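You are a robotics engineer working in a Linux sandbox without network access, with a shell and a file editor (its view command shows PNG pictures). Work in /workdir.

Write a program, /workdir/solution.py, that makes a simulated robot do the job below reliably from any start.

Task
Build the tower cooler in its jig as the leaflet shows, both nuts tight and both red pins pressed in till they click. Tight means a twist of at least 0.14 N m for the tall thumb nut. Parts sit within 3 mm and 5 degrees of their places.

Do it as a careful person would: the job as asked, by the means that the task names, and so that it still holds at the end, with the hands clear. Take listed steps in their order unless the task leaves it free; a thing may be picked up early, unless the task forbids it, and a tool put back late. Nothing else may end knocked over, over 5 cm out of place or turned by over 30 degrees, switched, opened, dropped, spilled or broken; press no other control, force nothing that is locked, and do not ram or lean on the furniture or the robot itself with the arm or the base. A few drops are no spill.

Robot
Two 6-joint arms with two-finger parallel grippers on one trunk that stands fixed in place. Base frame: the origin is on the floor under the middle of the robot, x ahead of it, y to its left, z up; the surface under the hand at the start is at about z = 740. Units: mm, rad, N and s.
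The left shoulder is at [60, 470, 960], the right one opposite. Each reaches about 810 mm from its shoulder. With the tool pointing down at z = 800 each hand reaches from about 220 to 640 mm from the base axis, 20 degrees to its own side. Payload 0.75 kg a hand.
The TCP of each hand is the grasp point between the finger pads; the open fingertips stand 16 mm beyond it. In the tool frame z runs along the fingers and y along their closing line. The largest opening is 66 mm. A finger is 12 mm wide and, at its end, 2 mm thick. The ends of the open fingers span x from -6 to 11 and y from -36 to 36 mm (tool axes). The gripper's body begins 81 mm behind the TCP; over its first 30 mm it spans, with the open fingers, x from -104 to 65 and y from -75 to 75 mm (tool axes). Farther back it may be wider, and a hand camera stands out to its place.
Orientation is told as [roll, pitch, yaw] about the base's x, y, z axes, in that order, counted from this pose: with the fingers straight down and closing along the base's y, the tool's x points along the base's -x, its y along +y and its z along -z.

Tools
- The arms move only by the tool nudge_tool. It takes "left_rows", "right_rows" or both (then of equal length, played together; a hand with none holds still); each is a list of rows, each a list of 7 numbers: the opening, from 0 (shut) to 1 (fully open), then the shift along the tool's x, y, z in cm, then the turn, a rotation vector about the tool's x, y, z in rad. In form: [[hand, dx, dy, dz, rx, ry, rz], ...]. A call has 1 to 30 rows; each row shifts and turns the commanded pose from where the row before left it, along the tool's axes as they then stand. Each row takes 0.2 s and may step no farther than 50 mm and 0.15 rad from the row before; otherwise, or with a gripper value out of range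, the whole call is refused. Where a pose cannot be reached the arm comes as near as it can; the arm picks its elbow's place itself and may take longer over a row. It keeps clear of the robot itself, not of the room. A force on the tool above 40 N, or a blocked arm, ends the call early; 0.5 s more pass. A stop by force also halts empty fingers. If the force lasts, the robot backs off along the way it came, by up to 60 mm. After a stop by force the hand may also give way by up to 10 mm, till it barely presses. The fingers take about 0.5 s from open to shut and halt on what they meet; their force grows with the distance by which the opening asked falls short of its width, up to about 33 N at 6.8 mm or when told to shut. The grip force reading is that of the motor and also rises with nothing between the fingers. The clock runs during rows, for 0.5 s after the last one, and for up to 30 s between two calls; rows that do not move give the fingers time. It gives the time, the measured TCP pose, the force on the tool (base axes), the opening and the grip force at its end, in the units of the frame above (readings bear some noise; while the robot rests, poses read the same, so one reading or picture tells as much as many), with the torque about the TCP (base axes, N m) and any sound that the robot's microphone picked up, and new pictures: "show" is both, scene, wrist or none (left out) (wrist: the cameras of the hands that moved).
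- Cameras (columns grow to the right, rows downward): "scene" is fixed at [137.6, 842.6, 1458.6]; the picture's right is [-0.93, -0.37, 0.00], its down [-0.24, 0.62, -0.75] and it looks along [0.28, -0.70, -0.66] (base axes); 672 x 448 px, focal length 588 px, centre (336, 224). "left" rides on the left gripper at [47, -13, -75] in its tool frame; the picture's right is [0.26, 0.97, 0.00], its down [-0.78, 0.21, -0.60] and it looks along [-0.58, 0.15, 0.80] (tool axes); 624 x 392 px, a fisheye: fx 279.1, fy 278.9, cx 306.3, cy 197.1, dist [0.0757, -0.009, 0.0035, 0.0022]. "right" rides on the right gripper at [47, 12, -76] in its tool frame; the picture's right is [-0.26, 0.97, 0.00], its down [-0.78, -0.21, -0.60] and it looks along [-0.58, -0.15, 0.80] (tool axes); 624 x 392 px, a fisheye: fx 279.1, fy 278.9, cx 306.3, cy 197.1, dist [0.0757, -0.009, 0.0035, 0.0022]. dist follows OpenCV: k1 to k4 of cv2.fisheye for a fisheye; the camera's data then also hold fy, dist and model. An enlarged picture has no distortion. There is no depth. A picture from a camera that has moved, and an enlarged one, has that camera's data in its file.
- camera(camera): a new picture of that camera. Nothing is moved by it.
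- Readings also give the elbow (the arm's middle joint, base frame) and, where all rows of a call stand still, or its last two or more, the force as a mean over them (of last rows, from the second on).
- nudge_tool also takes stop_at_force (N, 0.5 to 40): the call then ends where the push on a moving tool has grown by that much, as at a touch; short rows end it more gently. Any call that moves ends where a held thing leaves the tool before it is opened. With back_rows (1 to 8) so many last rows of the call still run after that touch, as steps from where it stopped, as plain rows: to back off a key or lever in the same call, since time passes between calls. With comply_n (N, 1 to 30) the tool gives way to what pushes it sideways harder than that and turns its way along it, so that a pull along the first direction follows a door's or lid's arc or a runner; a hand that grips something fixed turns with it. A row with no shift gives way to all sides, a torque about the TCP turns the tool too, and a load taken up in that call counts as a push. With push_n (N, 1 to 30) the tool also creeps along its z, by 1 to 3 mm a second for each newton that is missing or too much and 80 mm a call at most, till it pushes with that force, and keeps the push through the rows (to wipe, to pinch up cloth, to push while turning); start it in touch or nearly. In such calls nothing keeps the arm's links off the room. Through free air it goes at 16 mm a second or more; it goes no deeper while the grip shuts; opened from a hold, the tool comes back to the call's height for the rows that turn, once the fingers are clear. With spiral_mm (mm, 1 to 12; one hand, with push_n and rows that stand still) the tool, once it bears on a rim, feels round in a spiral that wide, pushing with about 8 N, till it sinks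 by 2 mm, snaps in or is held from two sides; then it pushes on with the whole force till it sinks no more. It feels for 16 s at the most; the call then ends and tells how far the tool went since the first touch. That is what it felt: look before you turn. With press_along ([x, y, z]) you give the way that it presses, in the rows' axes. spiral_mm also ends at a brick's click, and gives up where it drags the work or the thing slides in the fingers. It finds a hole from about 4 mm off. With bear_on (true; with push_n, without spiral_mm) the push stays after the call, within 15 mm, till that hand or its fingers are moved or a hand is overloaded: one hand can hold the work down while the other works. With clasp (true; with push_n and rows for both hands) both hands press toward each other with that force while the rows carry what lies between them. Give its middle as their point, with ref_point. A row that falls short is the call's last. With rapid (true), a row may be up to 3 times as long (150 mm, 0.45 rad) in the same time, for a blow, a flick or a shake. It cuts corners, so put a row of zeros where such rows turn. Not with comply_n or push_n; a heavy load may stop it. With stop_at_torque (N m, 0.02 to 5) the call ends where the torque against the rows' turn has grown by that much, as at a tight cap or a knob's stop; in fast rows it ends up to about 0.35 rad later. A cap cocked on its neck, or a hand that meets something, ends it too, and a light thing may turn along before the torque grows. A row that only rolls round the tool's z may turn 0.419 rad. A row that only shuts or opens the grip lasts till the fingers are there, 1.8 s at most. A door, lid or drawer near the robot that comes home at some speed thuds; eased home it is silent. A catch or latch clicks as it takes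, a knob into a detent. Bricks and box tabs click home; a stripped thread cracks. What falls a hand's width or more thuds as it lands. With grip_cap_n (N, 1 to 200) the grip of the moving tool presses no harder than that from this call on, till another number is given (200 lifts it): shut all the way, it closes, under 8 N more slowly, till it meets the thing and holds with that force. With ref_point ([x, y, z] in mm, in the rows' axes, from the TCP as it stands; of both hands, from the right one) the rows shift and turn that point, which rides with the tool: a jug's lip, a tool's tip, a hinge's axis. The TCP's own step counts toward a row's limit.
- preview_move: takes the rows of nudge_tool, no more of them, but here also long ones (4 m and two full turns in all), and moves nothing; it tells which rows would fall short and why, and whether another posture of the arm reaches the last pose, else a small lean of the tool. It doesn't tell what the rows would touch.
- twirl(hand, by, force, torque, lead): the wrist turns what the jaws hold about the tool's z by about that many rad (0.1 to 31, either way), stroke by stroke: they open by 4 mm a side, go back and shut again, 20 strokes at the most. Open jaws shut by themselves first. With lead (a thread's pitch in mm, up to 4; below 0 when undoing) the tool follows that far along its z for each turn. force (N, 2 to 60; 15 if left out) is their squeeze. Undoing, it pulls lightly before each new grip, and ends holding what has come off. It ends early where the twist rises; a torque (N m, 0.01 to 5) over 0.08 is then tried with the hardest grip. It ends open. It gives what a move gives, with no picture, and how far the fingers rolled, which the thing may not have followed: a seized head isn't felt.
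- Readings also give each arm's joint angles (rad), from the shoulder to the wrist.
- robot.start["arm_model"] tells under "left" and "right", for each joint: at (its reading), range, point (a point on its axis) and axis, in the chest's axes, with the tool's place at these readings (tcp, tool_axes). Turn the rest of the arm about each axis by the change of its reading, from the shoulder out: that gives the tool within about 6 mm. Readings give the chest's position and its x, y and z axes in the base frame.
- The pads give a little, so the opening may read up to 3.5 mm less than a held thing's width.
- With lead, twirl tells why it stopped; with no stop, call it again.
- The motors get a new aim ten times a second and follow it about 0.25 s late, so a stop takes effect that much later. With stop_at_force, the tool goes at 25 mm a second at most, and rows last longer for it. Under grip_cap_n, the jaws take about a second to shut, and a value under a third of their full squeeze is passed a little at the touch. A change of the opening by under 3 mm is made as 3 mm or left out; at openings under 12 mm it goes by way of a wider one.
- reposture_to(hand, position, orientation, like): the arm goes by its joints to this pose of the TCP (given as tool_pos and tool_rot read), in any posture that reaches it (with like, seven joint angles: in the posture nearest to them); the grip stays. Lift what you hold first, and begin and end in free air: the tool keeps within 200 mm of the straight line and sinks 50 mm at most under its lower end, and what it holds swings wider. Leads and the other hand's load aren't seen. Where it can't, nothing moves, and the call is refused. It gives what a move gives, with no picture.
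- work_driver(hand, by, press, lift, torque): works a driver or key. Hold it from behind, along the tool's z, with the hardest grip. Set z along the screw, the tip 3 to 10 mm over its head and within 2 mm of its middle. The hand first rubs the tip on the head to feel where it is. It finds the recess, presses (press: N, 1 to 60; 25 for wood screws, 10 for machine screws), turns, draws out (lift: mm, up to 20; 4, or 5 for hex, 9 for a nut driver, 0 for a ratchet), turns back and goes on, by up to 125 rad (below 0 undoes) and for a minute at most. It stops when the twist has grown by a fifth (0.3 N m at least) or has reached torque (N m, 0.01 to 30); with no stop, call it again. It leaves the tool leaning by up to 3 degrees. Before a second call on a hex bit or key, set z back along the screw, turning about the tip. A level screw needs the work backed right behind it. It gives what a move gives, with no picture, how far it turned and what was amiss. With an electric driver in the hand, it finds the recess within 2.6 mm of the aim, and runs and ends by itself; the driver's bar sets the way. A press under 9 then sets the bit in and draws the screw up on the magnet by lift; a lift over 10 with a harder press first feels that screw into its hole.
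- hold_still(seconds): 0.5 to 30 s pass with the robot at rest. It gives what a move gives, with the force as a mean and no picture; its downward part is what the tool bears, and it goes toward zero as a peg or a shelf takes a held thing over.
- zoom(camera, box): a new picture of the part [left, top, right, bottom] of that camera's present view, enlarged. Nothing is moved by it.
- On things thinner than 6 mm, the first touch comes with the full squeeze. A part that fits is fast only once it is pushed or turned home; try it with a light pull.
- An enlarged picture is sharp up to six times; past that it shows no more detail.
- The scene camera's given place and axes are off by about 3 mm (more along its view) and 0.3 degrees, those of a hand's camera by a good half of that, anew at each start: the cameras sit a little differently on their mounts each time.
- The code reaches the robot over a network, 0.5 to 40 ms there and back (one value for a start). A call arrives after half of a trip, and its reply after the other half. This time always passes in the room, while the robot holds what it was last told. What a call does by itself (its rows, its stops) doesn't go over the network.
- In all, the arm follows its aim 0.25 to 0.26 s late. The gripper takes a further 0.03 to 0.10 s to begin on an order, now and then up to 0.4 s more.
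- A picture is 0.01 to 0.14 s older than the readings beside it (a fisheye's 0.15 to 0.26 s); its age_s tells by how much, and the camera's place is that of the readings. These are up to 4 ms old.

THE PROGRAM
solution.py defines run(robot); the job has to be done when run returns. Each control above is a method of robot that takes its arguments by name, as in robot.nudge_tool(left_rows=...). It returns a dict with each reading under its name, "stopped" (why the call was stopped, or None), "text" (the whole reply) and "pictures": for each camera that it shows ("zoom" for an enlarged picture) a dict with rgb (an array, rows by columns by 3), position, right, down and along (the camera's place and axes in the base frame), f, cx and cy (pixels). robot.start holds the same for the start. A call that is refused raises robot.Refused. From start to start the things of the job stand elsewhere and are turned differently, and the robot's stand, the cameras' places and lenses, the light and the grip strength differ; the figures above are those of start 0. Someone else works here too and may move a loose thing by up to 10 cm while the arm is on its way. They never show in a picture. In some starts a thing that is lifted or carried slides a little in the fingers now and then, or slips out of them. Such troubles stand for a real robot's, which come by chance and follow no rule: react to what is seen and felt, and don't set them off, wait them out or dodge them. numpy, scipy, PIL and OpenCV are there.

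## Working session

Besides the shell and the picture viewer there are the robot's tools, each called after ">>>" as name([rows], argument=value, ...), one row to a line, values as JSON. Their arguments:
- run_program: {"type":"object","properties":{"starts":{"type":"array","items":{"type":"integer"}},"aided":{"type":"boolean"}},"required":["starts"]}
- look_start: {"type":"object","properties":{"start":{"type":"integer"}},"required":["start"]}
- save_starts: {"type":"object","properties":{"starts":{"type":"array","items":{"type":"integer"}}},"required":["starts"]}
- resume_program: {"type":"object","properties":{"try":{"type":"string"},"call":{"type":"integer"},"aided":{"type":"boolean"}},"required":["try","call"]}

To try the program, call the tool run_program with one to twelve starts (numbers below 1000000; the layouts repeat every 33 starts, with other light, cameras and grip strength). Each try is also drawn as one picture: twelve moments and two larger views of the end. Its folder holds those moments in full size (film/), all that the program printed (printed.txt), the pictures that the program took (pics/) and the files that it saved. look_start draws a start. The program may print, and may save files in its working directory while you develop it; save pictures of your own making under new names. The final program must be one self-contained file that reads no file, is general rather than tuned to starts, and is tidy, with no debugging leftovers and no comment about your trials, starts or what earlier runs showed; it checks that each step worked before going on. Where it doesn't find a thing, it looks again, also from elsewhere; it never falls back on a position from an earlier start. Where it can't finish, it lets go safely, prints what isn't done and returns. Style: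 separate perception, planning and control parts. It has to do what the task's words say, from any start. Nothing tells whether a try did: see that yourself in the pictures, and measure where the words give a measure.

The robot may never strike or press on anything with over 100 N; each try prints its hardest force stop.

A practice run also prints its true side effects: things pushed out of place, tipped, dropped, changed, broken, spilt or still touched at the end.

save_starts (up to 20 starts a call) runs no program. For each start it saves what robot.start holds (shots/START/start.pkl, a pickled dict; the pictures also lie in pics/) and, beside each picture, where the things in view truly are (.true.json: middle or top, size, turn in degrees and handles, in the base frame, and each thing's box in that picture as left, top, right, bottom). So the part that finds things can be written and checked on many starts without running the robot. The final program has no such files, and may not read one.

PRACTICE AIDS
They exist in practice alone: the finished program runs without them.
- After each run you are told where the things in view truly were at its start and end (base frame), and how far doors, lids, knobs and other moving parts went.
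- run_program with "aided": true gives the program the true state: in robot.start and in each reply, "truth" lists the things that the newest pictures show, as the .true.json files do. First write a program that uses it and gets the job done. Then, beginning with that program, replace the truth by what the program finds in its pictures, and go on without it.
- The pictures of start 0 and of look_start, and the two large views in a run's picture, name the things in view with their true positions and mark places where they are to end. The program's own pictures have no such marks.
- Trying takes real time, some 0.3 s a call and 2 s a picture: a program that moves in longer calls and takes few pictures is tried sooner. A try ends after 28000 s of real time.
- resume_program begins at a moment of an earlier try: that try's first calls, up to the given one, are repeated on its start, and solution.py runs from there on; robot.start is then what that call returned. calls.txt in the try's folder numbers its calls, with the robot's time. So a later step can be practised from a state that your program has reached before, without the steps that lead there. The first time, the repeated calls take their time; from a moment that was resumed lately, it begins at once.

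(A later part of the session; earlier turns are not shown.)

```bash
cd /workdir; cat src/c_kinematics.py src/d_edges.py src/e_world.py
```

```text
# =====================================================================================
# Kinematics of one arm
# =====================================================================================

POINTING_DOWN = np.diag([-1.0, 1, -1])


def read_pose(reply, hand):
    R = Rotation.from_euler("xyz", reply[hand + "_tool_rot"]).as_matrix() @ POINTING_DOWN
    return pose(R, reply[hand + "_tool_pos"])


def camera_pose(picture):
    u, _, v = np.linalg.svd(np.array([picture["right"], picture["down"], picture["along"]]).T)
    return pose(u @ v, picture["position"])


class Chain:
    """Shoulder, elbow and a spherical wrist, always in the posture with the elbow up."""

    UPPER, CRANK, FORE, HAND = np.hypot(300, 60), np.arctan2(60, 300), 300.0, 200.0
    REACH = 599.0
    LOW = np.array([-2.9, -1.7, 0.2, -2.7, 0.2, -2.9])
    HIGH = np.array([2.9, 1.2, 2.8, 2.7, 2.08, 2.9])

    def __init__(self, hand):
        self.side = 1 if hand == "right" else -1
        self.shoulder = np.array([60.0, -470.0 * self.side, 960.0])

    def links(self, q):
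        """The forearm's frame, the tool's pose, and each joint's axis and a point on it."""
        s = self.side
        swing = rot_z(s * q[0])
        elbow = self.shoulder + swing @ rot_y(q[1]) @ (60.0, 0, 300.0)
        fore = swing @ rot_y(q[1] + q[2])
        wrist = elbow + self.FORE * fore[:, 2]
        rolled = fore @ rot_z(s * q[3])
        R = rolled @ rot_y(q[4]) @ rot_z(s * q[5])
        axes = [s * UP, swing[:, 1], swing[:, 1], s * fore[:, 2], rolled[:, 1], s * R[:, 2]]
        points = [self.shoulder, self.shoulder, elbow, wrist, wrist, wrist]
        return pose(fore, elbow), pose(R, wrist + self.HAND * R[:, 2]), np.array(axes), np.array(points)

    def pose(self, q):
        return self.links(q)[1]

    def slopes(self, q):
        """The tool's step, in its own axes, for a turn of each joint."""
        _, T, axes, points = self.links(q)
        return np.c_[np.cross(axes, T[:3, 3] - points) @ T[:3, :3], axes @ T[:3, :3]].T

    def span(self, T):
        return np.linalg.norm(T[..., :3, 3] - self.HAND * T[..., :3, 2] - self.shoulder, axis=-1)

    def joints(self, T, reach=605.5):
        """The angles for one pose or an array of them; a wrist beyond the reach is drawn in."""
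        x, y, z = np.moveaxis(T[..., :3, 3] - self.HAND * T[..., :3, 2] - self.shoulder, -1, 0)
        d = np.clip(self.span(T), 50, reach)
        swing = np.arctan2(y, x)
        lift = np.arctan2(np.hypot(x, y), z) - self.CRANK - np.arccos(
            (self.UPPER ** 2 + d * d - self.FORE ** 2) / (2 * self.UPPER * d))
        bend = self.CRANK + np.arccos((d * d - self.UPPER ** 2 - self.FORE ** 2) / (2 * self.UPPER * self.FORE))
        ca, sa, cp, sp = np.cos(swing), np.sin(swing), np.cos(lift + bend), np.sin(lift + bend)
        fore = np.stack([ca * cp, sa * cp, -sp, -sa, ca, 0 * ca, ca * sp, sa * sp, cp], -1)
        M = fore.reshape(*fore.shape[:-1], 3, 3) @ T[..., :3, :3]
        return np.stack([self.side * swing, lift, bend, self.side * np.arctan2(M[..., 1, 2], M[..., 0, 2]),
                         np.arccos(np.clip(M[..., 2, 2], -1, 1)),
                         self.side * np.arctan2(M[..., 2, 1], -M[..., 2, 0])], -1)

    def strain(self, T):
        """How awkward the posture is: 0 when easy, infinite out of reach."""
        q, spare = self.joints(T), self.REACH - self.span(T)
        room = np.minimum(q - self.LOW, self.HIGH - q)
        cost = (np.maximum(1 - room / 0.3, 0) ** 2).sum(-1) * 2 + np.maximum(1 - spare / 30, 0) ** 2 * 2
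        return np.where((room.min(-1) > 0) & (spare > 0), cost + 0.25 * q[..., 3] ** 2, np.inf)


# =====================================================================================
# Perception: fitting shapes to the edges of a picture
# =====================================================================================

class View:
    """A pinhole picture. `at` is where its camera is thought to be, in the base frame."""

    BINS = 8

    def __init__(self, picture, at):
        self.rgb = picture["rgb"]
        self.f, self.centre = picture["f"], np.array([picture["cx"], picture["cy"]]) - 0.5
        self.size = np.array(self.rgb.shape[1::-1])
        self.at = at
        self.screens = []
        self.tone = cv2.GaussianBlur(np.sqrt((self.rgb.astype(np.float32) + 6) / 261), (0, 0), 0.8)
        self._maps = {}

    def pixels(self, points):
        """Where points, given in the camera's axes, show."""
        return points[..., :2] / np.maximum(points[..., 2:], 1.0) * self.f + self.centre

    def project(self, points):
        return self.pixels(carry(inv(self.at), points))

    def inside(self, uv, border=3):
        return ((uv > border) & (uv < self.size - 1 - border)).all(-1)

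    def on_level(self, uv, z):
        """The point at height z that shows at the pixel."""
        ray = np.insert((np.asarray(uv, float) - self.centre) / self.f, 2, 1.0, axis=-1) @ self.at[:3, :3].T
        return self.at[:3, 3] + ray * (z - self.at[2, 3]) / np.minimum(ray[..., 2:], -0.05)

    def edge_maps(self, scale):
        """For each edge direction, how clearly such an edge passes near each coarse pixel."""
        if scale not in self._maps:
            tone = cv2.resize(self.tone, None, fx=1 / scale, fy=1 / scale, interpolation=cv2.INTER_AREA)
            gx, gy = (cv2.Sobel(tone, cv2.CV_32F, *d, scale=1 / 8) for d in ((1, 0), (0, 1)))
            c, s = (gx * gx - gy * gy).sum(2), 2 * (gx * gy).sum(2)
            power = np.hypot(c, s) + 1e-9
            clear = power / (power + 0.035 ** 2)
            maps = []
            for a in np.arange(self.BINS) * 2 * np.pi / self.BINS:
                agree = np.maximum((c * np.float32(np.cos(a)) + s * np.float32(np.sin(a))) / power, 0)
                response = cv2.GaussianBlur(clear * agree ** 3, (0, 0), 0.8)
                maps.append(response - 0.6 * cv2.GaussianBlur(response, (0, 0), 4))
            self._maps[scale] = np.array(maps)
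        return self._maps[scale]


def edge_samples(view, shape, T, others=(), count=500, pitch=3.0):
    """Points on the shape's visible outline (its own axes), their pixels and the edge normals.

    T is the shape's pose in the camera's axes; `others` lists (shape, pose, margin) in those axes."""
    eye = inv(T)[:3, 3]
    pieces = shape.outline(eye)
    ends = carry(T, pieces)
    length = np.linalg.norm(np.diff(view.pixels(ends), axis=1)[:, 0], axis=1)
    length = np.minimum(length, 1500) * (ends[..., 2].min(1) > 15)
    total = np.cumsum(length)
    marks = np.arange(0.5, total[-1], max(pitch, total[-1] / (3 * count)))
    index = np.searchsorted(total, marks)
    t = 1 - (total[index] - marks) / length[index]
    along = pieces[index, 1] - pieces[index, 0]
    points = pieces[index, 0] + t[:, None] * along
    seen = carry(T, points)
    uv = view.pixels(seen)
    keep = np.flatnonzero(view.inside(uv))
    keep = keep[~shape.hides(eye, points[keep])]
    for other, U, margin in (*view.screens, *others):
        if len(keep):
            back = inv(U)
            keep = keep[~other.hides(back[:3, 3], carry(back, seen[keep]), margin)]
    if len(keep) > count:
        keep = keep[np.linspace(0, len(keep) - 1, count).astype(int)]
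    tangent = unit(view.pixels(carry(T, points[keep] + 0.01 * unit(along[keep]))) - uv[keep])
    return points[keep], uv[keep], tangent[:, ::-1] * (1, -1), (index[keep], t[keep])


def edge_peaks(view, uv, normals, reach, most=4):
    """The offsets and strengths of the clearest edges across each sample."""
    offsets = np.arange(-reach - 2, reach + 3, dtype=float)
    profile = 0
    for side in (-1.3, 0, 1.3):
        at = (uv + side * normals[:, ::-1] * (1, -1))[:, None] + offsets[:, None] * normals[:, None]
        profile = profile + cv2.remap(view.tone, at.astype(np.float32), None, cv2.INTER_LINEAR,
                                      borderMode=cv2.BORDER_REPLICATE)
    slope = np.linalg.norm(profile[:, 2:] - profile[:, :-2], axis=2) / 6
    before, here, after = slope[:, :-2], slope[:, 1:-1], slope[:, 2:]
    strength = np.where((here > before) & (here >= after), here, 0)
    place = offsets[2:-2] + np.clip(0.5 * (before - after) / np.minimum(before - 2 * here + after, -1e-6), -.5, .5)
    best = np.argsort(-strength, axis=1)[:, :most]
    strength = np.take_along_axis(strength, best, 1) ** 2
    return np.take_along_axis(place, best, 1), strength / (strength + 0.02 ** 2)


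def edge_slopes(view, T, points, normals):
    """How far each sample moves across its edge for a small step of the shape."""
    seen = carry(T, points)
    g = np.c_[normals, -(normals * seen[:, :2]).sum(1) / seen[:, 2]] * view.f / seen[:, 2:] @ T[:3, :3]
    return np.c_[g, np.cross(points, g)]


class Fit:
    """A fitted pose in the camera's axes, what the picture tells of it, and how well it matches."""

    def __init__(self, T, info=None, score=0.0, samples=0):
        self.T, self.score, self.samples = T, score, samples
        self.info = np.zeros((6, 6)) if info is None else info


def fit_edges(view, shape, T, doubt, others=(), reach=8, prior=None):
    """Move the shape from T, within the covariance `doubt`, till its outline lies on the picture's edges."""
    prior = T if prior is None else prior
    pull = np.linalg.inv(doubt)
    for window in [r for r in (24, 12, 6) if r < 1.5 * reach] + [3]:
        points, uv, normals, _ = edge_samples(view, shape, T, others)
        if len(points) < 12:
            return Fit(T)
        place, strength = edge_peaks(view, uv, normals, window + 1)
        for sigma in window * np.array([0.6, 0.45, 0.33, 0.25, 0.25]):
            moved = ((view.pixels(carry(T, points)) - uv) * normals).sum(1)
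            miss = place - moved[:, None]
            weight = strength * np.exp(-0.5 * (miss / sigma) ** 2)
            share = weight / (weight.sum(1, keepdims=True) + 0.15)
            J = edge_slopes(view, T, points, normals)
            trust = min(1.0, 60 / len(points)) / max(sigma, 0.75) ** 2
            info = J.T @ (J * share.sum(1)[:, None]) * trust
            push = J.T @ (share * miss).sum(1) * trust
            T = T @ step(np.linalg.solve(info + pull, push - pull @ gap(prior, T)))
    return Fit(T, info, float((strength * np.exp(-0.5 * (miss / 1.1) ** 2)).max(1).mean()), len(points))


def slide_match(view, uv, normals, reach, scale):
    """The best shift of the samples within reach (pixels) on the coarse edge maps, and its score."""
    maps = view.edge_maps(scale)
    r = int(np.ceil(reach / scale))
    bins = np.round(np.arctan2(normals[:, 1], normals[:, 0]) * view.BINS / np.pi).astype(int) % view.BINS
    xy = np.round((uv + 0.5) / scale - 0.5).astype(int)
    lo, hi = xy.min(0) - r, xy.max(0) + r + 1
    size = np.array(maps.shape[:0:-1])
    a, b = np.maximum(lo, 0), np.minimum(hi, size)
    patch = np.zeros((view.BINS, *(hi - lo)[::-1]), np.float32)
    patch[:, a[1] - lo[1]:b[1] - lo[1], a[0] - lo[0]:b[0] - lo[0]] = maps[:, a[1]:b[1], a[0]:b[0]]
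    windows = np.lib.stride_tricks.sliding_window_view(patch, (2 * r + 1, 2 * r + 1), (1, 2))
    total = windows[bins, xy[:, 1] - lo[1] - r, xy[:, 0] - lo[0] - r].mean(0)
    row, col = np.unravel_index(total.argmax(), total.shape)
    return np.array([col - r, row - r]) * scale, float(total[row, col])


def seek(view, shape, T, doubt, others=()):
    """Find the shape anywhere within the covariance about T: coarsely first, if that is wide."""
    points, uv, normals, _ = edge_samples(view, shape, T, others, 200)
    if len(points) < 12:
        return Fit(T)
    J = edge_slopes(view, T, points, normals)
    reach = min(3 * np.sqrt(np.percentile(np.einsum("ij,jk,ik->i", J, doubt, J), 90)), 200)
    start = T
    if reach > 8:
        slide, _ = slide_match(view, uv, normals, reach, 2 if reach < 30 else 4)
        weight = 20 / len(points)
        start = T @ step(np.linalg.solve(weight * J.T @ J + np.linalg.inv(doubt), weight * J.T @ (normals @ slide)))
    return fit_edges(view, shape, start, doubt, others, min(reach, 12), T)


# =====================================================================================
# Perception: a Kalman filter over the arms' errors and the things' poses
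# =====================================================================================

class Angles:
    """Errors of the six joints' readings."""

    def __init__(self):
        self.value = np.zeros(6)

    def correct(self, change):
        self.value = self.value + change


class Frame:
    def __init__(self, T):
        self.T = T

    def correct(self, change):
        self.T = self.T @ step(change)


class Thing(Frame):
    """Its pose is told in the base frame, or in that of its parent: a hand or a fixture."""

    def __init__(self, kind, T):
        super().__init__(T)
        self.kind, self.shape, self.parent = kind, kind.shape, None

    def where(self):
        return self.T if self.parent is None else self.parent.where() @ self.T

    def middle(self):
        return carry(self.where(), self.shape.middle)


class Hand:
    """What is known of one hand: its readings, their errors, its camera's mount and its load."""

    OFFSET = np.diag(rad([0.7, 0.5, 0.5, 3.0, 3.0, 3.0]) ** 2)
    SLOP = np.diag(rad([0.06, 0.06, 0.08, 0.25, 0.25, 0.25]) ** 2)
    MOUNT = spread(1.5, 0.2)

    def __init__(self, name, start):
        self.name, self.chain, self.lens = name, Chain(name), start["pictures"][name]
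        self.given_mount = inv(read_pose(start, name)) @ camera_pose(self.lens)
        self.offset, self.slop, self.mount = Angles(), Angles(), Frame(self.given_mount)
        self.read(start)
        self.slop_at, self.load = self.reading, None

    def read(self, reply):
        self.reading = self.chain.joints(read_pose(reply, self.name))
        self.width = reply[self.name + "_width"]

    def error(self):
        return self.offset.value + self.slop.value

    def joints(self):
        return self.reading + self.error()

    def where(self):
        return self.chain.pose(self.joints())


def on_table(T, shift_mm, turn_deg, loose=0.15):
    """The covariance of a thing at T that may slide and turn on the table."""
    axes = np.kron(np.eye(2), T[:3, :3].T)
    return axes @ np.diag(np.r_[shift_mm, shift_mm, loose, rad([loose, loose, turn_deg])] ** 2) @ axes.T


class World:
    """All that is known of the scene, with one covariance for all of it."""

    MISFIT = spread(0.2, 0.2)

    def __init__(self, start):
        self.unknowns, self.P, self.things = [], np.zeros((0, 0)), []
        self.hands = [Hand(name, start) for name in ("left", "right")]
        for hand in self.hands:
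            for unknown, doubt in ((hand.offset, hand.OFFSET), (hand.slop, hand.SLOP), (hand.mount, hand.MOUNT)):
                self.renew(unknown, doubt)

    def renew(self, unknown, doubt):
        """Forget what ties the unknown to all others, and give it this covariance."""
        if unknown not in self.unknowns:
            unknown.slot = slice(len(self.P), len(self.P) + 6)
            self.unknowns.append(unknown)
            self.P = np.pad(self.P, (0, 6))
        self.P[unknown.slot] = self.P[:, unknown.slot] = 0
        self.loosen(unknown, doubt)

    def loosen(self, unknown, doubt):
        self.P[unknown.slot, unknown.slot] += doubt

    def put(self, thing, T, doubt, parent=None):
        if thing not in self.things:
            self.things.append(thing)
        for hand in self.hands:
            hand.load = thing if hand is parent else None if hand.load is thing else hand.load
        thing.T, thing.parent = T, parent
        self.renew(thing, doubt)
        return thing

    def forget(self, thing):
        self.put(thing, thing.where(), np.zeros((6, 6)))
        self.things.remove(thing)

    def all(self, kind):
        return [thing for thing in self.things if thing.kind is kind]

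    def moved(self, hand, reading):
        """The part of a hand's error that hangs on its posture fades as the arm moves."""
        keep = np.exp(-np.abs(reading - hand.slop_at).max() / 0.8)
        slot, hand.slop_at = hand.slop.slot, reading
        hand.slop.value = hand.slop.value * keep
        self.P[slot] *= keep
        self.P[:, slot] *= keep
        self.loosen(hand.slop, (1 - keep ** 2) * hand.SLOP)

    def update(self, model, seen, gain):
        """Take in a pose. `model` gives its expected value and slopes; `gain` is what it tells."""
        total = np.zeros(len(self.P))
        for _ in range(3):
            expected, H = model()
            S = H @ self.P @ H.T + self.MISFIT
            K = np.linalg.solve(S, H @ self.P).T
            change = K @ (gap(expected, seen) + H @ total) - total
            for unknown in self.unknowns:
                if change[unknown.slot].any():
                    unknown.correct(change[unknown.slot])
            total += change
        self.P -= K @ (S - np.linalg.inv(gain + np.linalg.inv(S))) @ K.T
        self.P = (self.P + self.P.T) / 2

    def aim_view(self, view):
        """Bring the view's camera pose up to date."""
        self.moved(view.hand, view.reading)
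        view.at = view.hand.chain.pose(view.reading + view.hand.error()) @ view.hand.mount.T

    def camera_slopes(self, view, T, held=False):
        hand, H = view.hand, np.zeros((6, len(self.P)))
        H[:, hand.mount.slot] = -adjoint(inv(T))
        if not held:
            slopes = hand.chain.slopes(view.reading + hand.error())
            H[:, hand.offset.slot] = H[:, hand.slop.slot] = -adjoint(inv(hand.mount.T @ T)) @ slopes
        return H

    def expect(self, view, thing):
        """The thing's pose in the view's axes, and its slopes over the unknowns."""
        self.aim_view(view)
        held = thing.parent is view.hand
        T = inv(view.hand.mount.T) @ thing.T if held else inv(view.at) @ thing.where()
        H = self.camera_slopes(view, T, held)
        H[:, thing.slot] = np.eye(6)
        if isinstance(thing.parent, Thing):
            H[:, thing.parent.slot] = adjoint(inv(thing.T))
        return T, H

    def camera_doubt(self, view, T):
        """What the hand's errors alone add to the covariance of a pose T in the view's axes."""
        H = self.camera_slopes(view, T)
        return H @ self.P @ H.T + self.MISFIT

    def in_front(self, view, shape, T, apart=()):
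        """The things that may hide part of the shape, in the view's axes."""
        middle, found = carry(T, shape.middle), []
        for thing in self.things:
            if thing in apart or (isinstance(thing.parent, Hand) and thing.parent is not view.hand):
                continue
            U = inv(view.hand.mount.T) @ thing.T if thing.parent is view.hand else inv(view.at) @ thing.where()
            other = carry(U, thing.shape.middle)
            along = np.clip(other @ middle / (middle @ middle), 0, 1)
            if norm(other - along * middle) < thing.shape.radius + along * shape.radius:
                found.append((thing.shape, U, 0.5 if thing.parent is view.hand else -0.3))
        return found

    def match(self, view, thing, shape=None, apart=(), start=None):
        """Fit the thing to the view within what the filter allows; nothing is taken in."""
        shape = shape or thing.shape
        T, H = self.expect(view, thing)
        doubt, others = H @ self.P @ H.T + self.MISFIT, self.in_front(view, shape, T, (thing, *apart))
        return seek(view, shape, T, doubt, others) if start is None else fit_edges(view, shape, start, doubt, others, 6, T)

    def accept(self, view, thing, fit):
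        self.update(lambda: self.expect(view, thing), fit.T, fit.info)

    def observe(self, view, thing, least=0.35, **how):
        """Fit the thing, and take the fit in if it matches well enough."""
        fit = self.match(view, thing, **how)
        if fit.score >= least:
            self.accept(view, thing, fit)
        return fit
```

```bash
cd /workdir; cat src/e_x_find.py; cat src/h_scout.py
```

```text
# =====================================================================================
# Perception: finding things whose place is not known
# =====================================================================================

class Colours:
    """Sorts a view's pixels by comparing them with the blue of the bare table."""

    def __init__(self, view):
        r, g, b = np.moveaxis(np.log(cv2.GaussianBlur(view.rgb.astype(np.float32), (0, 0), 1.1) + 10), 2, 0)
        blue, green = b - r, g - r
        bluish = (green > 0.25 * blue) & (green < 0.9 * blue + 0.03)
        likely = bluish & (blue > 0.17) & (b > np.log(70))
        hue, light = (np.median(blue[likely]), np.median(b[likely])) if likely.mean() > 0.02 else (0.45, np.log(160))
        self.light = np.maximum(r, b) - light
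        self.warmth = -blue
        self.red = (green < -0.45) & (b - g > 0.4 * green)
        self.tab = (blue > hue + 0.4) & (b - g > 0.36) & (self.light > -0.9)
        self.bare = bluish & (blue > 0.36 * hue) & (self.light > -1.25) & ~self.tab
        self.dark = (self.light < -0.3) & ~self.bare
        self.glare = r > np.log(255)
        self.white = 0.03 + 0.35 * (0.5 - hue)

    def suit(self, kind, at):
        """Whether the pixels have the colours of this kind of thing."""
        red, dark, warm = self.red[at].mean(), self.dark[at].mean(), (self.warmth[at] > self.white + 0.25).mean()
        if kind is PIN:
            return red > 0.35
        if kind is FAN:
            return dark > 0.2 and self.tab[at].mean() > 0.015
        if kind in (RACK, BLOCK, COVER):
            return dark > 0.35 and warm < (0.7 if kind is RACK else 0.4)
        if kind is COPPER_PACK:
            return warm > 0.5 and dark < 0.8
        if kind in (BASE, PIPE):
            return warm > 0.1 or self.glare[at].mean() > 0.3
        if kind is ALUMINIUM_PACK:
            return warm < 0.03 and dark < 0.4 and (self.warmth[at] > self.white + 0.1).mean() < 0.1
        return red < 0.2 and warm < 0.2 and dark < 0.6


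def silhouette(view, shape, T, grow=0, mask=None):
    """The pixels that the shape covers; T is its pose in the camera's axes."""
    mask = np.zeros(view.rgb.shape[:2], np.uint8) if mask is None else mask
    for corners in shape.hulls:
        seen = carry(T, corners)
        if seen[:, 2].max() > 5:
            outline = cv2.convexHull(np.clip(view.pixels(seen), -2e4, 2e4).round().astype(np.int32))
            cv2.fillConvexPoly(mask, outline, 1)
            if grow:
                cv2.polylines(mask, [outline], True, 1, 2 * grow)
    return mask


def swell(mask, pixels):
    return cv2.dilate(mask, cv2.getStructuringElement(cv2.MORPH_ELLIPSE, (2 * pixels + 1,) * 2))


class Finder:
    """Explains what is not bare table in a view by the shapes of the things that are missing."""

    def __init__(self, world, view):
        self.world, self.view, self.colours = world, view, Colours(view)
        self.fingers = np.zeros(view.rgb.shape[:2], np.uint8)
        for shape, T, _ in view.screens:
            silhouette(view, shape, T, 8, self.fingers)
        bare = cv2.morphologyEx(self.colours.bare.astype(np.uint8) & ~self.fingers, cv2.MORPH_OPEN, np.ones((9, 9)))
        _, labels, stats, _ = cv2.connectedComponentsWithStats(bare)
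        self.open_table = bare & (stats[labels, cv2.CC_STAT_AREA] > 4000)
        self.table, self.tried = np.zeros_like(bare), []
        if self.open_table.any():
            cv2.fillConvexPoly(self.table, cv2.convexHull(cv2.findNonZero(self.open_table)), 1)

    def explained(self, apart=None):
        mask = self.fingers.copy()
        for thing in self.world.things:
            if thing is not apart and (thing.parent is self.view.hand or not isinstance(thing.parent, Hand)):
                silhouette(self.view, thing.shape, self.world.expect(self.view, thing)[0], 4, mask)
        return mask

    def blobs(self, known):
        """Each unexplained patch: its pixels, its middle and the square of its width in mm."""
        view = self.view
        rest = (~self.colours.bare & (known == 0) & (self.table > 0)).astype(np.uint8)
        rest = cv2.morphologyEx(rest, cv2.MORPH_OPEN, np.ones((4, 4)))
        count, labels = cv2.connectedComponents(swell(rest, 3))
        found = []
        for label in range(1, count):
            uv = np.argwhere((labels == label) & (rest > 0))[:, ::-1]
            ray = np.r_[(uv.mean(0) - view.centre) / view.f, 1]
            away = norm(view.on_level(uv.mean(0), TABLE + 10) - view.at[:3, 3])
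            area = len(uv) * (away / view.f) ** 2 / norm(ray) ** 3
            if area > 60 and away < 800:
                found.append((uv, area))
        return sorted(found, key=lambda blob: -blob[1])

    def judge(self, kind, T, fit, known):
        """How well a fit does by its edges, by what it covers and by what lies around it."""
        view, colours = self.view, self.colours
        inside = silhouette(view, kind.shape, T)
        shown = (inside > 0) & (known == 0)
        if shown.sum() < max(0.5 * inside.sum(), 30) or view.inside(view.pixels(carry(T, kind.shape.cloud))).mean() < 0.8:
            return 0.0
        around = (swell(inside, 8) > swell(inside, 3)) & (known == 0) & (self.table > 0)
        filled = 1 - colours.bare[shown].mean()
        alone = colours.bare[around].mean() if around.any() else 0.0
        if not colours.suit(kind, shown):
            return 0.0
        return fit.score * min(1.0, filled / 0.7) ** 2 * min(1.0, 0.6 + 0.5 * alone)

    def slid(self, shape, rest, spot, yaw, reach):
        """Slide the shape, turned by yaw, over the table; `reach` counts in the shape's radii."""
        view = self.view
        size = shape.radius * view.f / max(carry(inv(view.at), spot)[2], 50)
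        W = pose(rot_z(yaw), spot - rot_z(yaw) @ carry(rest, shape.middle)) @ rest
        _, at, normals, _ = edge_samples(view, shape, inv(view.at) @ W, count=90)
        if len(at) < 12:
            return -1.0, spot, yaw, W
        slide, score = slide_match(view, at, normals, np.clip(reach * size, 6, 140), 2 if size < 45 else 4 if size < 120 else 8)
        moved = view.on_level(view.project(spot) + slide, spot[2])
        return score, moved, yaw, shift(*(moved - spot)) @ W

    def guesses(self, kind, rest, uv):
        """The most promising poses of the kind on the patch."""
        shape, upright = kind.shape, abs(rest[2, 2]) > 0.99
        turns = 1 if kind.round and upright else 24 // len(kind.twins) if upright else 24
        points = self.view.on_level(uv[::7], TABLE + carry(rest, shape.middle)[2])
        spot = (np.percentile(points, 10, axis=0) + np.percentile(points, 90, axis=0)) / 2
        reach = max(0.45, 0.5 * np.ptp(points, axis=0).max() / shape.radius - 0.5)
        coarse = [self.slid(shape, rest, spot, rad(15) * k, reach) for k in range(turns)]
        fine = [max((self.slid(shape, rest, at, yaw + rad(more), 0.15) for more in (-5, 0, 5)), key=lambda g: g[0])
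                for _, at, yaw, _ in sorted(coarse, key=lambda g: -g[0])[:4]]
        fine.sort(key=lambda g: -g[0])
        return [W for score, _, _, W in fine[:3] if score > max(0.75 * fine[0][0], 0)]

    def best_on(self, uv, area, kinds, known, fallen):
        """The best explanation of a patch: its merit, the kind, its guessed pose and the fit."""
        view, best = self.view, (0.0, None, None, None)
        patch = np.zeros(known.shape, bool)
        patch[uv[:, 1], uv[:, 0]] = True
        for kind in kinds:
            if not 0.12 < area / kind.shape.radius ** 2 < 8:
                continue
            for rest in kind.rests if fallen else kind.rests[:1]:
                for W in self.guesses(kind, rest, uv):
                    T = inv(view.at) @ W
                    doubt = self.world.camera_doubt(view, T) + on_table(W, 4, 8)
                    others = self.world.in_front(view, kind.shape, T)
                    fit = fit_edges(view, kind.shape, T, doubt, others, max(6, 0.15 * kind.shape.radius * view.f / T[2, 3]))
                    merit = self.judge(kind, fit.T, fit, known)
                    covered = silhouette(view, kind.shape, fit.T, 3)[patch].mean()
                    merit *= min(1.0, 0.45 + 0.7 * covered)
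                    if merit > best[0]:
                        best = merit, kind, W, fit
        return best

    def search(self, wanted, fallen=False):
        """Go through the patches not yet tried, the largest first, and yield the best match of each."""
        while wanted():
            self.world.aim_view(self.view)
            known = self.explained()
            fresh = [(uv, area) for uv, area in self.blobs(known) if not any(
                norm(uv.mean(0) - at) < 6 and 0.8 < area / size < 1.25 and set(wanted()) <= kinds
                for at, size, kinds in self.tried)]
            if not fresh:
                return
            uv, area = fresh[0]
            self.tried.append((uv.mean(0), area, set(wanted())))
            merit, kind, W, fit = self.best_on(uv, area, wanted(), known, fallen)
            if kind and merit > 0.15: debug('blob', uv.mean(0).round(), round(area), kind, round(merit, 2), round(fit.score, 2), W[:2, 3].round())
            if merit > (0.5 if kind in (JIG, *PLATES) else 0.33):
                yield merit, kind, W, fit

    def bareness(self, shape, W, apart=None):
        """How much of what the shape would cover shows bare table; None if too little of it would show."""
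        self.world.aim_view(self.view)
        T = inv(self.view.at) @ W
        seen = carry(T, shape.cloud[::5])
        if seen[:, 2].min() < 30 or self.view.inside(self.view.pixels(seen)).mean() < 0.7:
            return None
        inside = silhouette(self.view, shape, T) > 0
        shown = inside & (self.explained(apart) == 0)
        return self.colours.bare[shown].mean() if shown.sum() > max(0.5 * inside.sum(), 30) else None

    def rejoin(self, thing):
        """Find a known thing that a badly known camera shows far from where it is expected."""
        world, view = self.world, self.view
        world.things.remove(thing)
        fit = next((fit for *_, fit in self.search(lambda: [thing.kind])), None)
        world.things.append(thing)
        if fit:
            expected = world.expect(view, thing)[0]
            start = min((fit.T @ twin for twin in thing.kind.twins), key=lambda T: norm(gap(expected, T)[3:]))
            world.accept(view, thing, world.match(view, thing, start=start))
        return fit is not None


def add_missing(world, finders, kinds, fallen=False):
    """Add the missing things of these kinds: clear matches at once, then the best of the doubtful ones."""
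    def wanted():
        return [kind for kind in kinds if len(world.all(kind)) < kind.count]

    def add(finder, kind, W, fit):
        thing = world.put(Thing(kind, W), W, on_table(W, 50, 30))
        world.accept(finder.view, thing, fit)
        if kind is RACK:
            for x in RACK_PLACES:
                world.put(Thing(PIPE, pose()), shift(x, 0, 4), spread((0.7, 0.4, 0.2), (0.4, 1.2, 1.0)), thing)
        for other in finders:
            if other is not finder and other.bareness(kind.shape, thing.T, thing) is not None:
                world.observe(other.view, thing, 0.5)

    def stands(finder, kind, W):
        if kind not in wanted() or finder.bareness(kind.shape, W) is None:
            return False
        return all((other.bareness(kind.shape, W) or 0) < 0.8 for other in finders)

    doubtful = []
    while True:
        for finder in finders:
            for merit, *match in finder.search(wanted, fallen):
                if merit > 0.6:
                    add(finder, *match)
                else:
                    doubtful.append((merit, finder, *match))
        doubtful.sort(key=lambda entry: entry[0])
        while doubtful and not stands(*doubtful[-1][1:4]):
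            doubtful.pop()
        if not doubtful:
            return
        add(*doubtful.pop()[1:])


class TableMap:
    """A chart of where the bare table has been seen, and where something else."""

    CELL, CORNER, SIZE = 5.0, np.array([100.0, -900.0]), (190, 360)

    def __init__(self):
        self.bare, self.seen = np.zeros(self.SIZE, bool), np.zeros(self.SIZE, bool)
        self.points = np.dstack([*(np.indices(self.SIZE) * self.CELL + self.CORNER[:, None, None]), np.full(self.SIZE, TABLE)])

    def add(self, finder):
        view = finder.view
        seen = carry(inv(view.at), self.points)
        uv = view.pixels(seen)
        shown = view.inside(uv) & (seen[..., 2] > 50) & (view.at[2, 3] - TABLE > 0.5 * np.linalg.norm(seen, axis=2))
        col, row = uv[shown].round().astype(int).T
        self.bare[shown] |= finder.open_table[row, col] > 0
        self.seen[shown] |= finder.fingers[row, col] == 0

    def inland(self):
        """For each cell, how far it lies inside the table's rim."""
        top = np.zeros(self.SIZE, np.uint8)
        bare = cv2.morphologyEx(self.bare.astype(np.uint8), cv2.MORPH_OPEN, np.ones((7, 7)))
        if bare.any():
            cv2.fillConvexPoly(top, cv2.convexHull(cv2.findNonZero(bare)), 1)
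        return cv2.distanceTransform(top, cv2.DIST_L2, 3) * self.CELL

    def leaflet(self):
        """The pose of a wide board's foot, with bare table before and beside it, or None."""
        chart = (self.bare * 1.0 - (self.seen & ~self.bare)).astype(np.float32)
        x, y = np.indices((61, 121)) * self.CELL - np.array([150.0, 300.0])[:, None, None]
        best = 0.0, None
        for yaw in rad(np.arange(-30, 31, 1.5)):
            behind, beside = x * np.cos(yaw) + y * np.sin(yaw), np.abs(y * np.cos(yaw) - x * np.sin(yaw))
            board = (behind > 0) & (behind < 50) & (beside < 211)
            mask = (((behind > -30) & (behind < 25) & (beside < 250) & ~board) * 1.0 - board).astype(np.float32)
            score = cv2.filter2D(chart, -1, mask, borderType=cv2.BORDER_CONSTANT) / np.abs(mask).sum()
            cell = np.unravel_index(score.argmax(), self.SIZE)
            if score[cell] > best[0]:
                best = score[cell], pose(rot_z(yaw), self.points[cell])
        debug('leaflet', best[0])
        return best[1] if best[0] > 0.7 else None


# =====================================================================================
# Control: looking round the table
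# =====================================================================================

class Stuck(Exception):
    """The job cannot be finished."""


class Scout:
    """Moves the cameras about, to calibrate them on the jig and to find what is missing."""

    def __init__(self, world, arms):
        self.world, self.arms, self.table, self.charted = world, arms, TableMap(), False

    def room(self, apart=()):
        """Until the table is charted, all that may stand on it is kept clear of."""
        return Room(self.world, apart, TABLE if self.charted else TABLE + 125)

    def park(self, arm):
        side = arm.chain.side
        if not arm.parked:
            arm.opening = FULL_OPENING if arm.hand.width > 40 else arm.opening
            arm.travel(self.room(), arm.chain.joints(pose(rot_z(-side) @ POINTING_DOWN, (260, -470 * side, 1030))), 0)
            arm.parked = True

    def call(self, hand):
        """The hand's arm, with the other one out of its way."""
        for arm in self.arms:
            if arm.hand is not hand:
                self.park(arm)
        return next(arm for arm in self.arms if arm.hand is hand)

    def visit(self, hand, point, distance, radius, unlike=()):
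        """A view of the point from about that far, or None if the hand cannot get one."""
        q = viewpoint(self.room(), hand, point, distance, unlike)
        if q is None:
            return None
        arm = self.call(hand)
        arm.opening = FULL_OPENING
        arm.travel(self.room(), q)
        return arm.look(point, radius)

    def find_jig(self, hand):
        """Get the jig into a view of this hand, whose errors are not known yet."""
        world, side, earlier = self.world, -hand.chain.side, []
        for x, y in ((450, 0), (420, 60 * side), (480, 200 * side), (400, -120 * side), (500, 0)):
            point = world.all(JIG)[0].middle() if world.all(JIG) else np.array([x, y, TABLE])
            view = self.visit(hand, point, 340 if world.all(JIG) else 430, 170 if world.all(JIG) else 270, earlier)
            if view:
                earlier.append(hand.where())
                finder = Finder(world, view)
                if world.all(JIG) and finder.rejoin(world.all(JIG)[0]):
                    return earlier[-1:]
                if not world.all(JIG):
                    add_missing(world, [finder], [JIG])
                    if world.all(JIG):
                        return earlier[-1:]
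        raise Stuck("the jig was not found")

    def calibrate(self, hand):
        """Look at the jig from several sides, which shows the errors of the joints and of the camera's mount."""
        earlier, good = self.find_jig(hand), 0
        jig = self.world.all(JIG)[0]
        for _ in range(7):
            view = self.visit(hand, jig.middle(), 280, 120, earlier)
            if view and good < 3:
                earlier.append(hand.where())
                good += self.world.observe(view, jig, 0.55).score >= 0.55 or Finder(self.world, view).rejoin(jig)
                debug_view(self.world, view, "calibrate")
            if good == 3:
                return
        raise Stuck(f"the {hand.name} camera could not be calibrated")

    def stations(self, hand):
        """Points on the table from which a hand's half of it is seen."""
        middle, side = self.world.all(JIG)[0].T[:3, 3], -hand.chain.side
        return [middle + (x, side * y, 0) for x, y in ((-110, 130), (130, 130), (130, 400), (-110, 400))]

    def survey(self):
        world, finders = self.world, []
        for arm in self.arms:
            arm.reposture(arm.hand.reading)
        for hand in world.hands:
            self.calibrate(hand)
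            views = [self.visit(hand, point, 390, 240) for point in self.stations(hand)]
            finders += [Finder(world, view) for view in views if view]
        self.chart(finders)
        for finder in finders: debug_view(world, finder.view, "survey")
        for kind in (LEAFLET, RACK, BLOCK, *PARTS):
            self.seek(kind, kind.count, needed=kind not in (LEAFLET, BLOCK))
        self.charted = True

    def chart(self, finders, fallen=False):
        """Enter in the world what these views show."""
        world = self.world
        for finder in finders:
            world.aim_view(finder.view)
            self.table.add(finder)
        foot = None if world.all(LEAFLET) else self.table.leaflet()
        if foot is not None:
            world.put(Thing(LEAFLET, foot), foot, on_table(foot, 4, 1))
        add_missing(world, finders, [RACK])
        add_missing(world, finders, [BLOCK, *(kind for kind in PARTS if fallen or kind is not PIPE)], fallen)
        self.riddles = [finder.view.on_level(uv.mean(0), TABLE + 8) for finder in finders
                        for uv, area in finder.blobs(finder.explained()) if area > 150]

    def scan(self, view, fallen=False):
        """Check the loose things that the view shows, drop those that are gone, and add the missing."""
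        world, finder = self.world, Finder(self.world, view)
        for thing in [thing for thing in world.things if thing.parent is None and thing.kind in PARTS]:
            if finder.bareness(thing.shape, thing.T, thing) is not None:
                world.loosen(thing, on_table(thing.T, 1.5, 2, 0))
                fit = world.observe(view, thing, 0.45)
                if fit.score < 0.45 and (finder.bareness(thing.shape, thing.T, thing) or 0) > 0.45:
                    debug("gone", thing.kind, thing.T[:3, 3])
                    world.forget(thing)
        self.chart([finder], fallen)
        debug_view(world, view, "scan")

    def nearest_hand(self, point):
        return min(self.world.hands, key=lambda hand: norm(hand.chain.shoulder - point))

    def seek(self, kind, count, near=None, fallen=False, needed=True):
        """Look till that many things of the kind are known: near a point first, then everywhere."""
        world = self.world
        inland = self.table.inland()
        cell = lambda p: tuple(np.clip(((p[:2] - self.table.CORNER) / self.table.CELL).astype(int), 0, np.array(inland.shape) - 1))
        riddles = []
        for point in self.riddles:
            if inland[cell(point)] > 15 and all(norm(point - other) > 90 for other in riddles):
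                riddles.append(point)
        everywhere = [(point, 380, 235) for hand in world.hands for point in self.stations(hand)]
        spots = [(near, 300, 185)] * 2 if near is not None else [(point, 300, 150) for point in riddles[:6]]
        earlier = {}
        for point, distance, radius in spots + (everywhere * 2 if needed else everywhere[1::4]):
            if len(world.all(kind)) >= count:
                return
            hand, before = self.nearest_hand(point), earlier.setdefault(tuple(point), [])
            view = self.visit(hand, point, distance, radius, before or [hand.where()])
            if view:
                before.append(hand.where())
                self.scan(view, fallen)
        if needed and len(world.all(kind)) < count:
            raise Stuck(f"a {kind} was not found")
```

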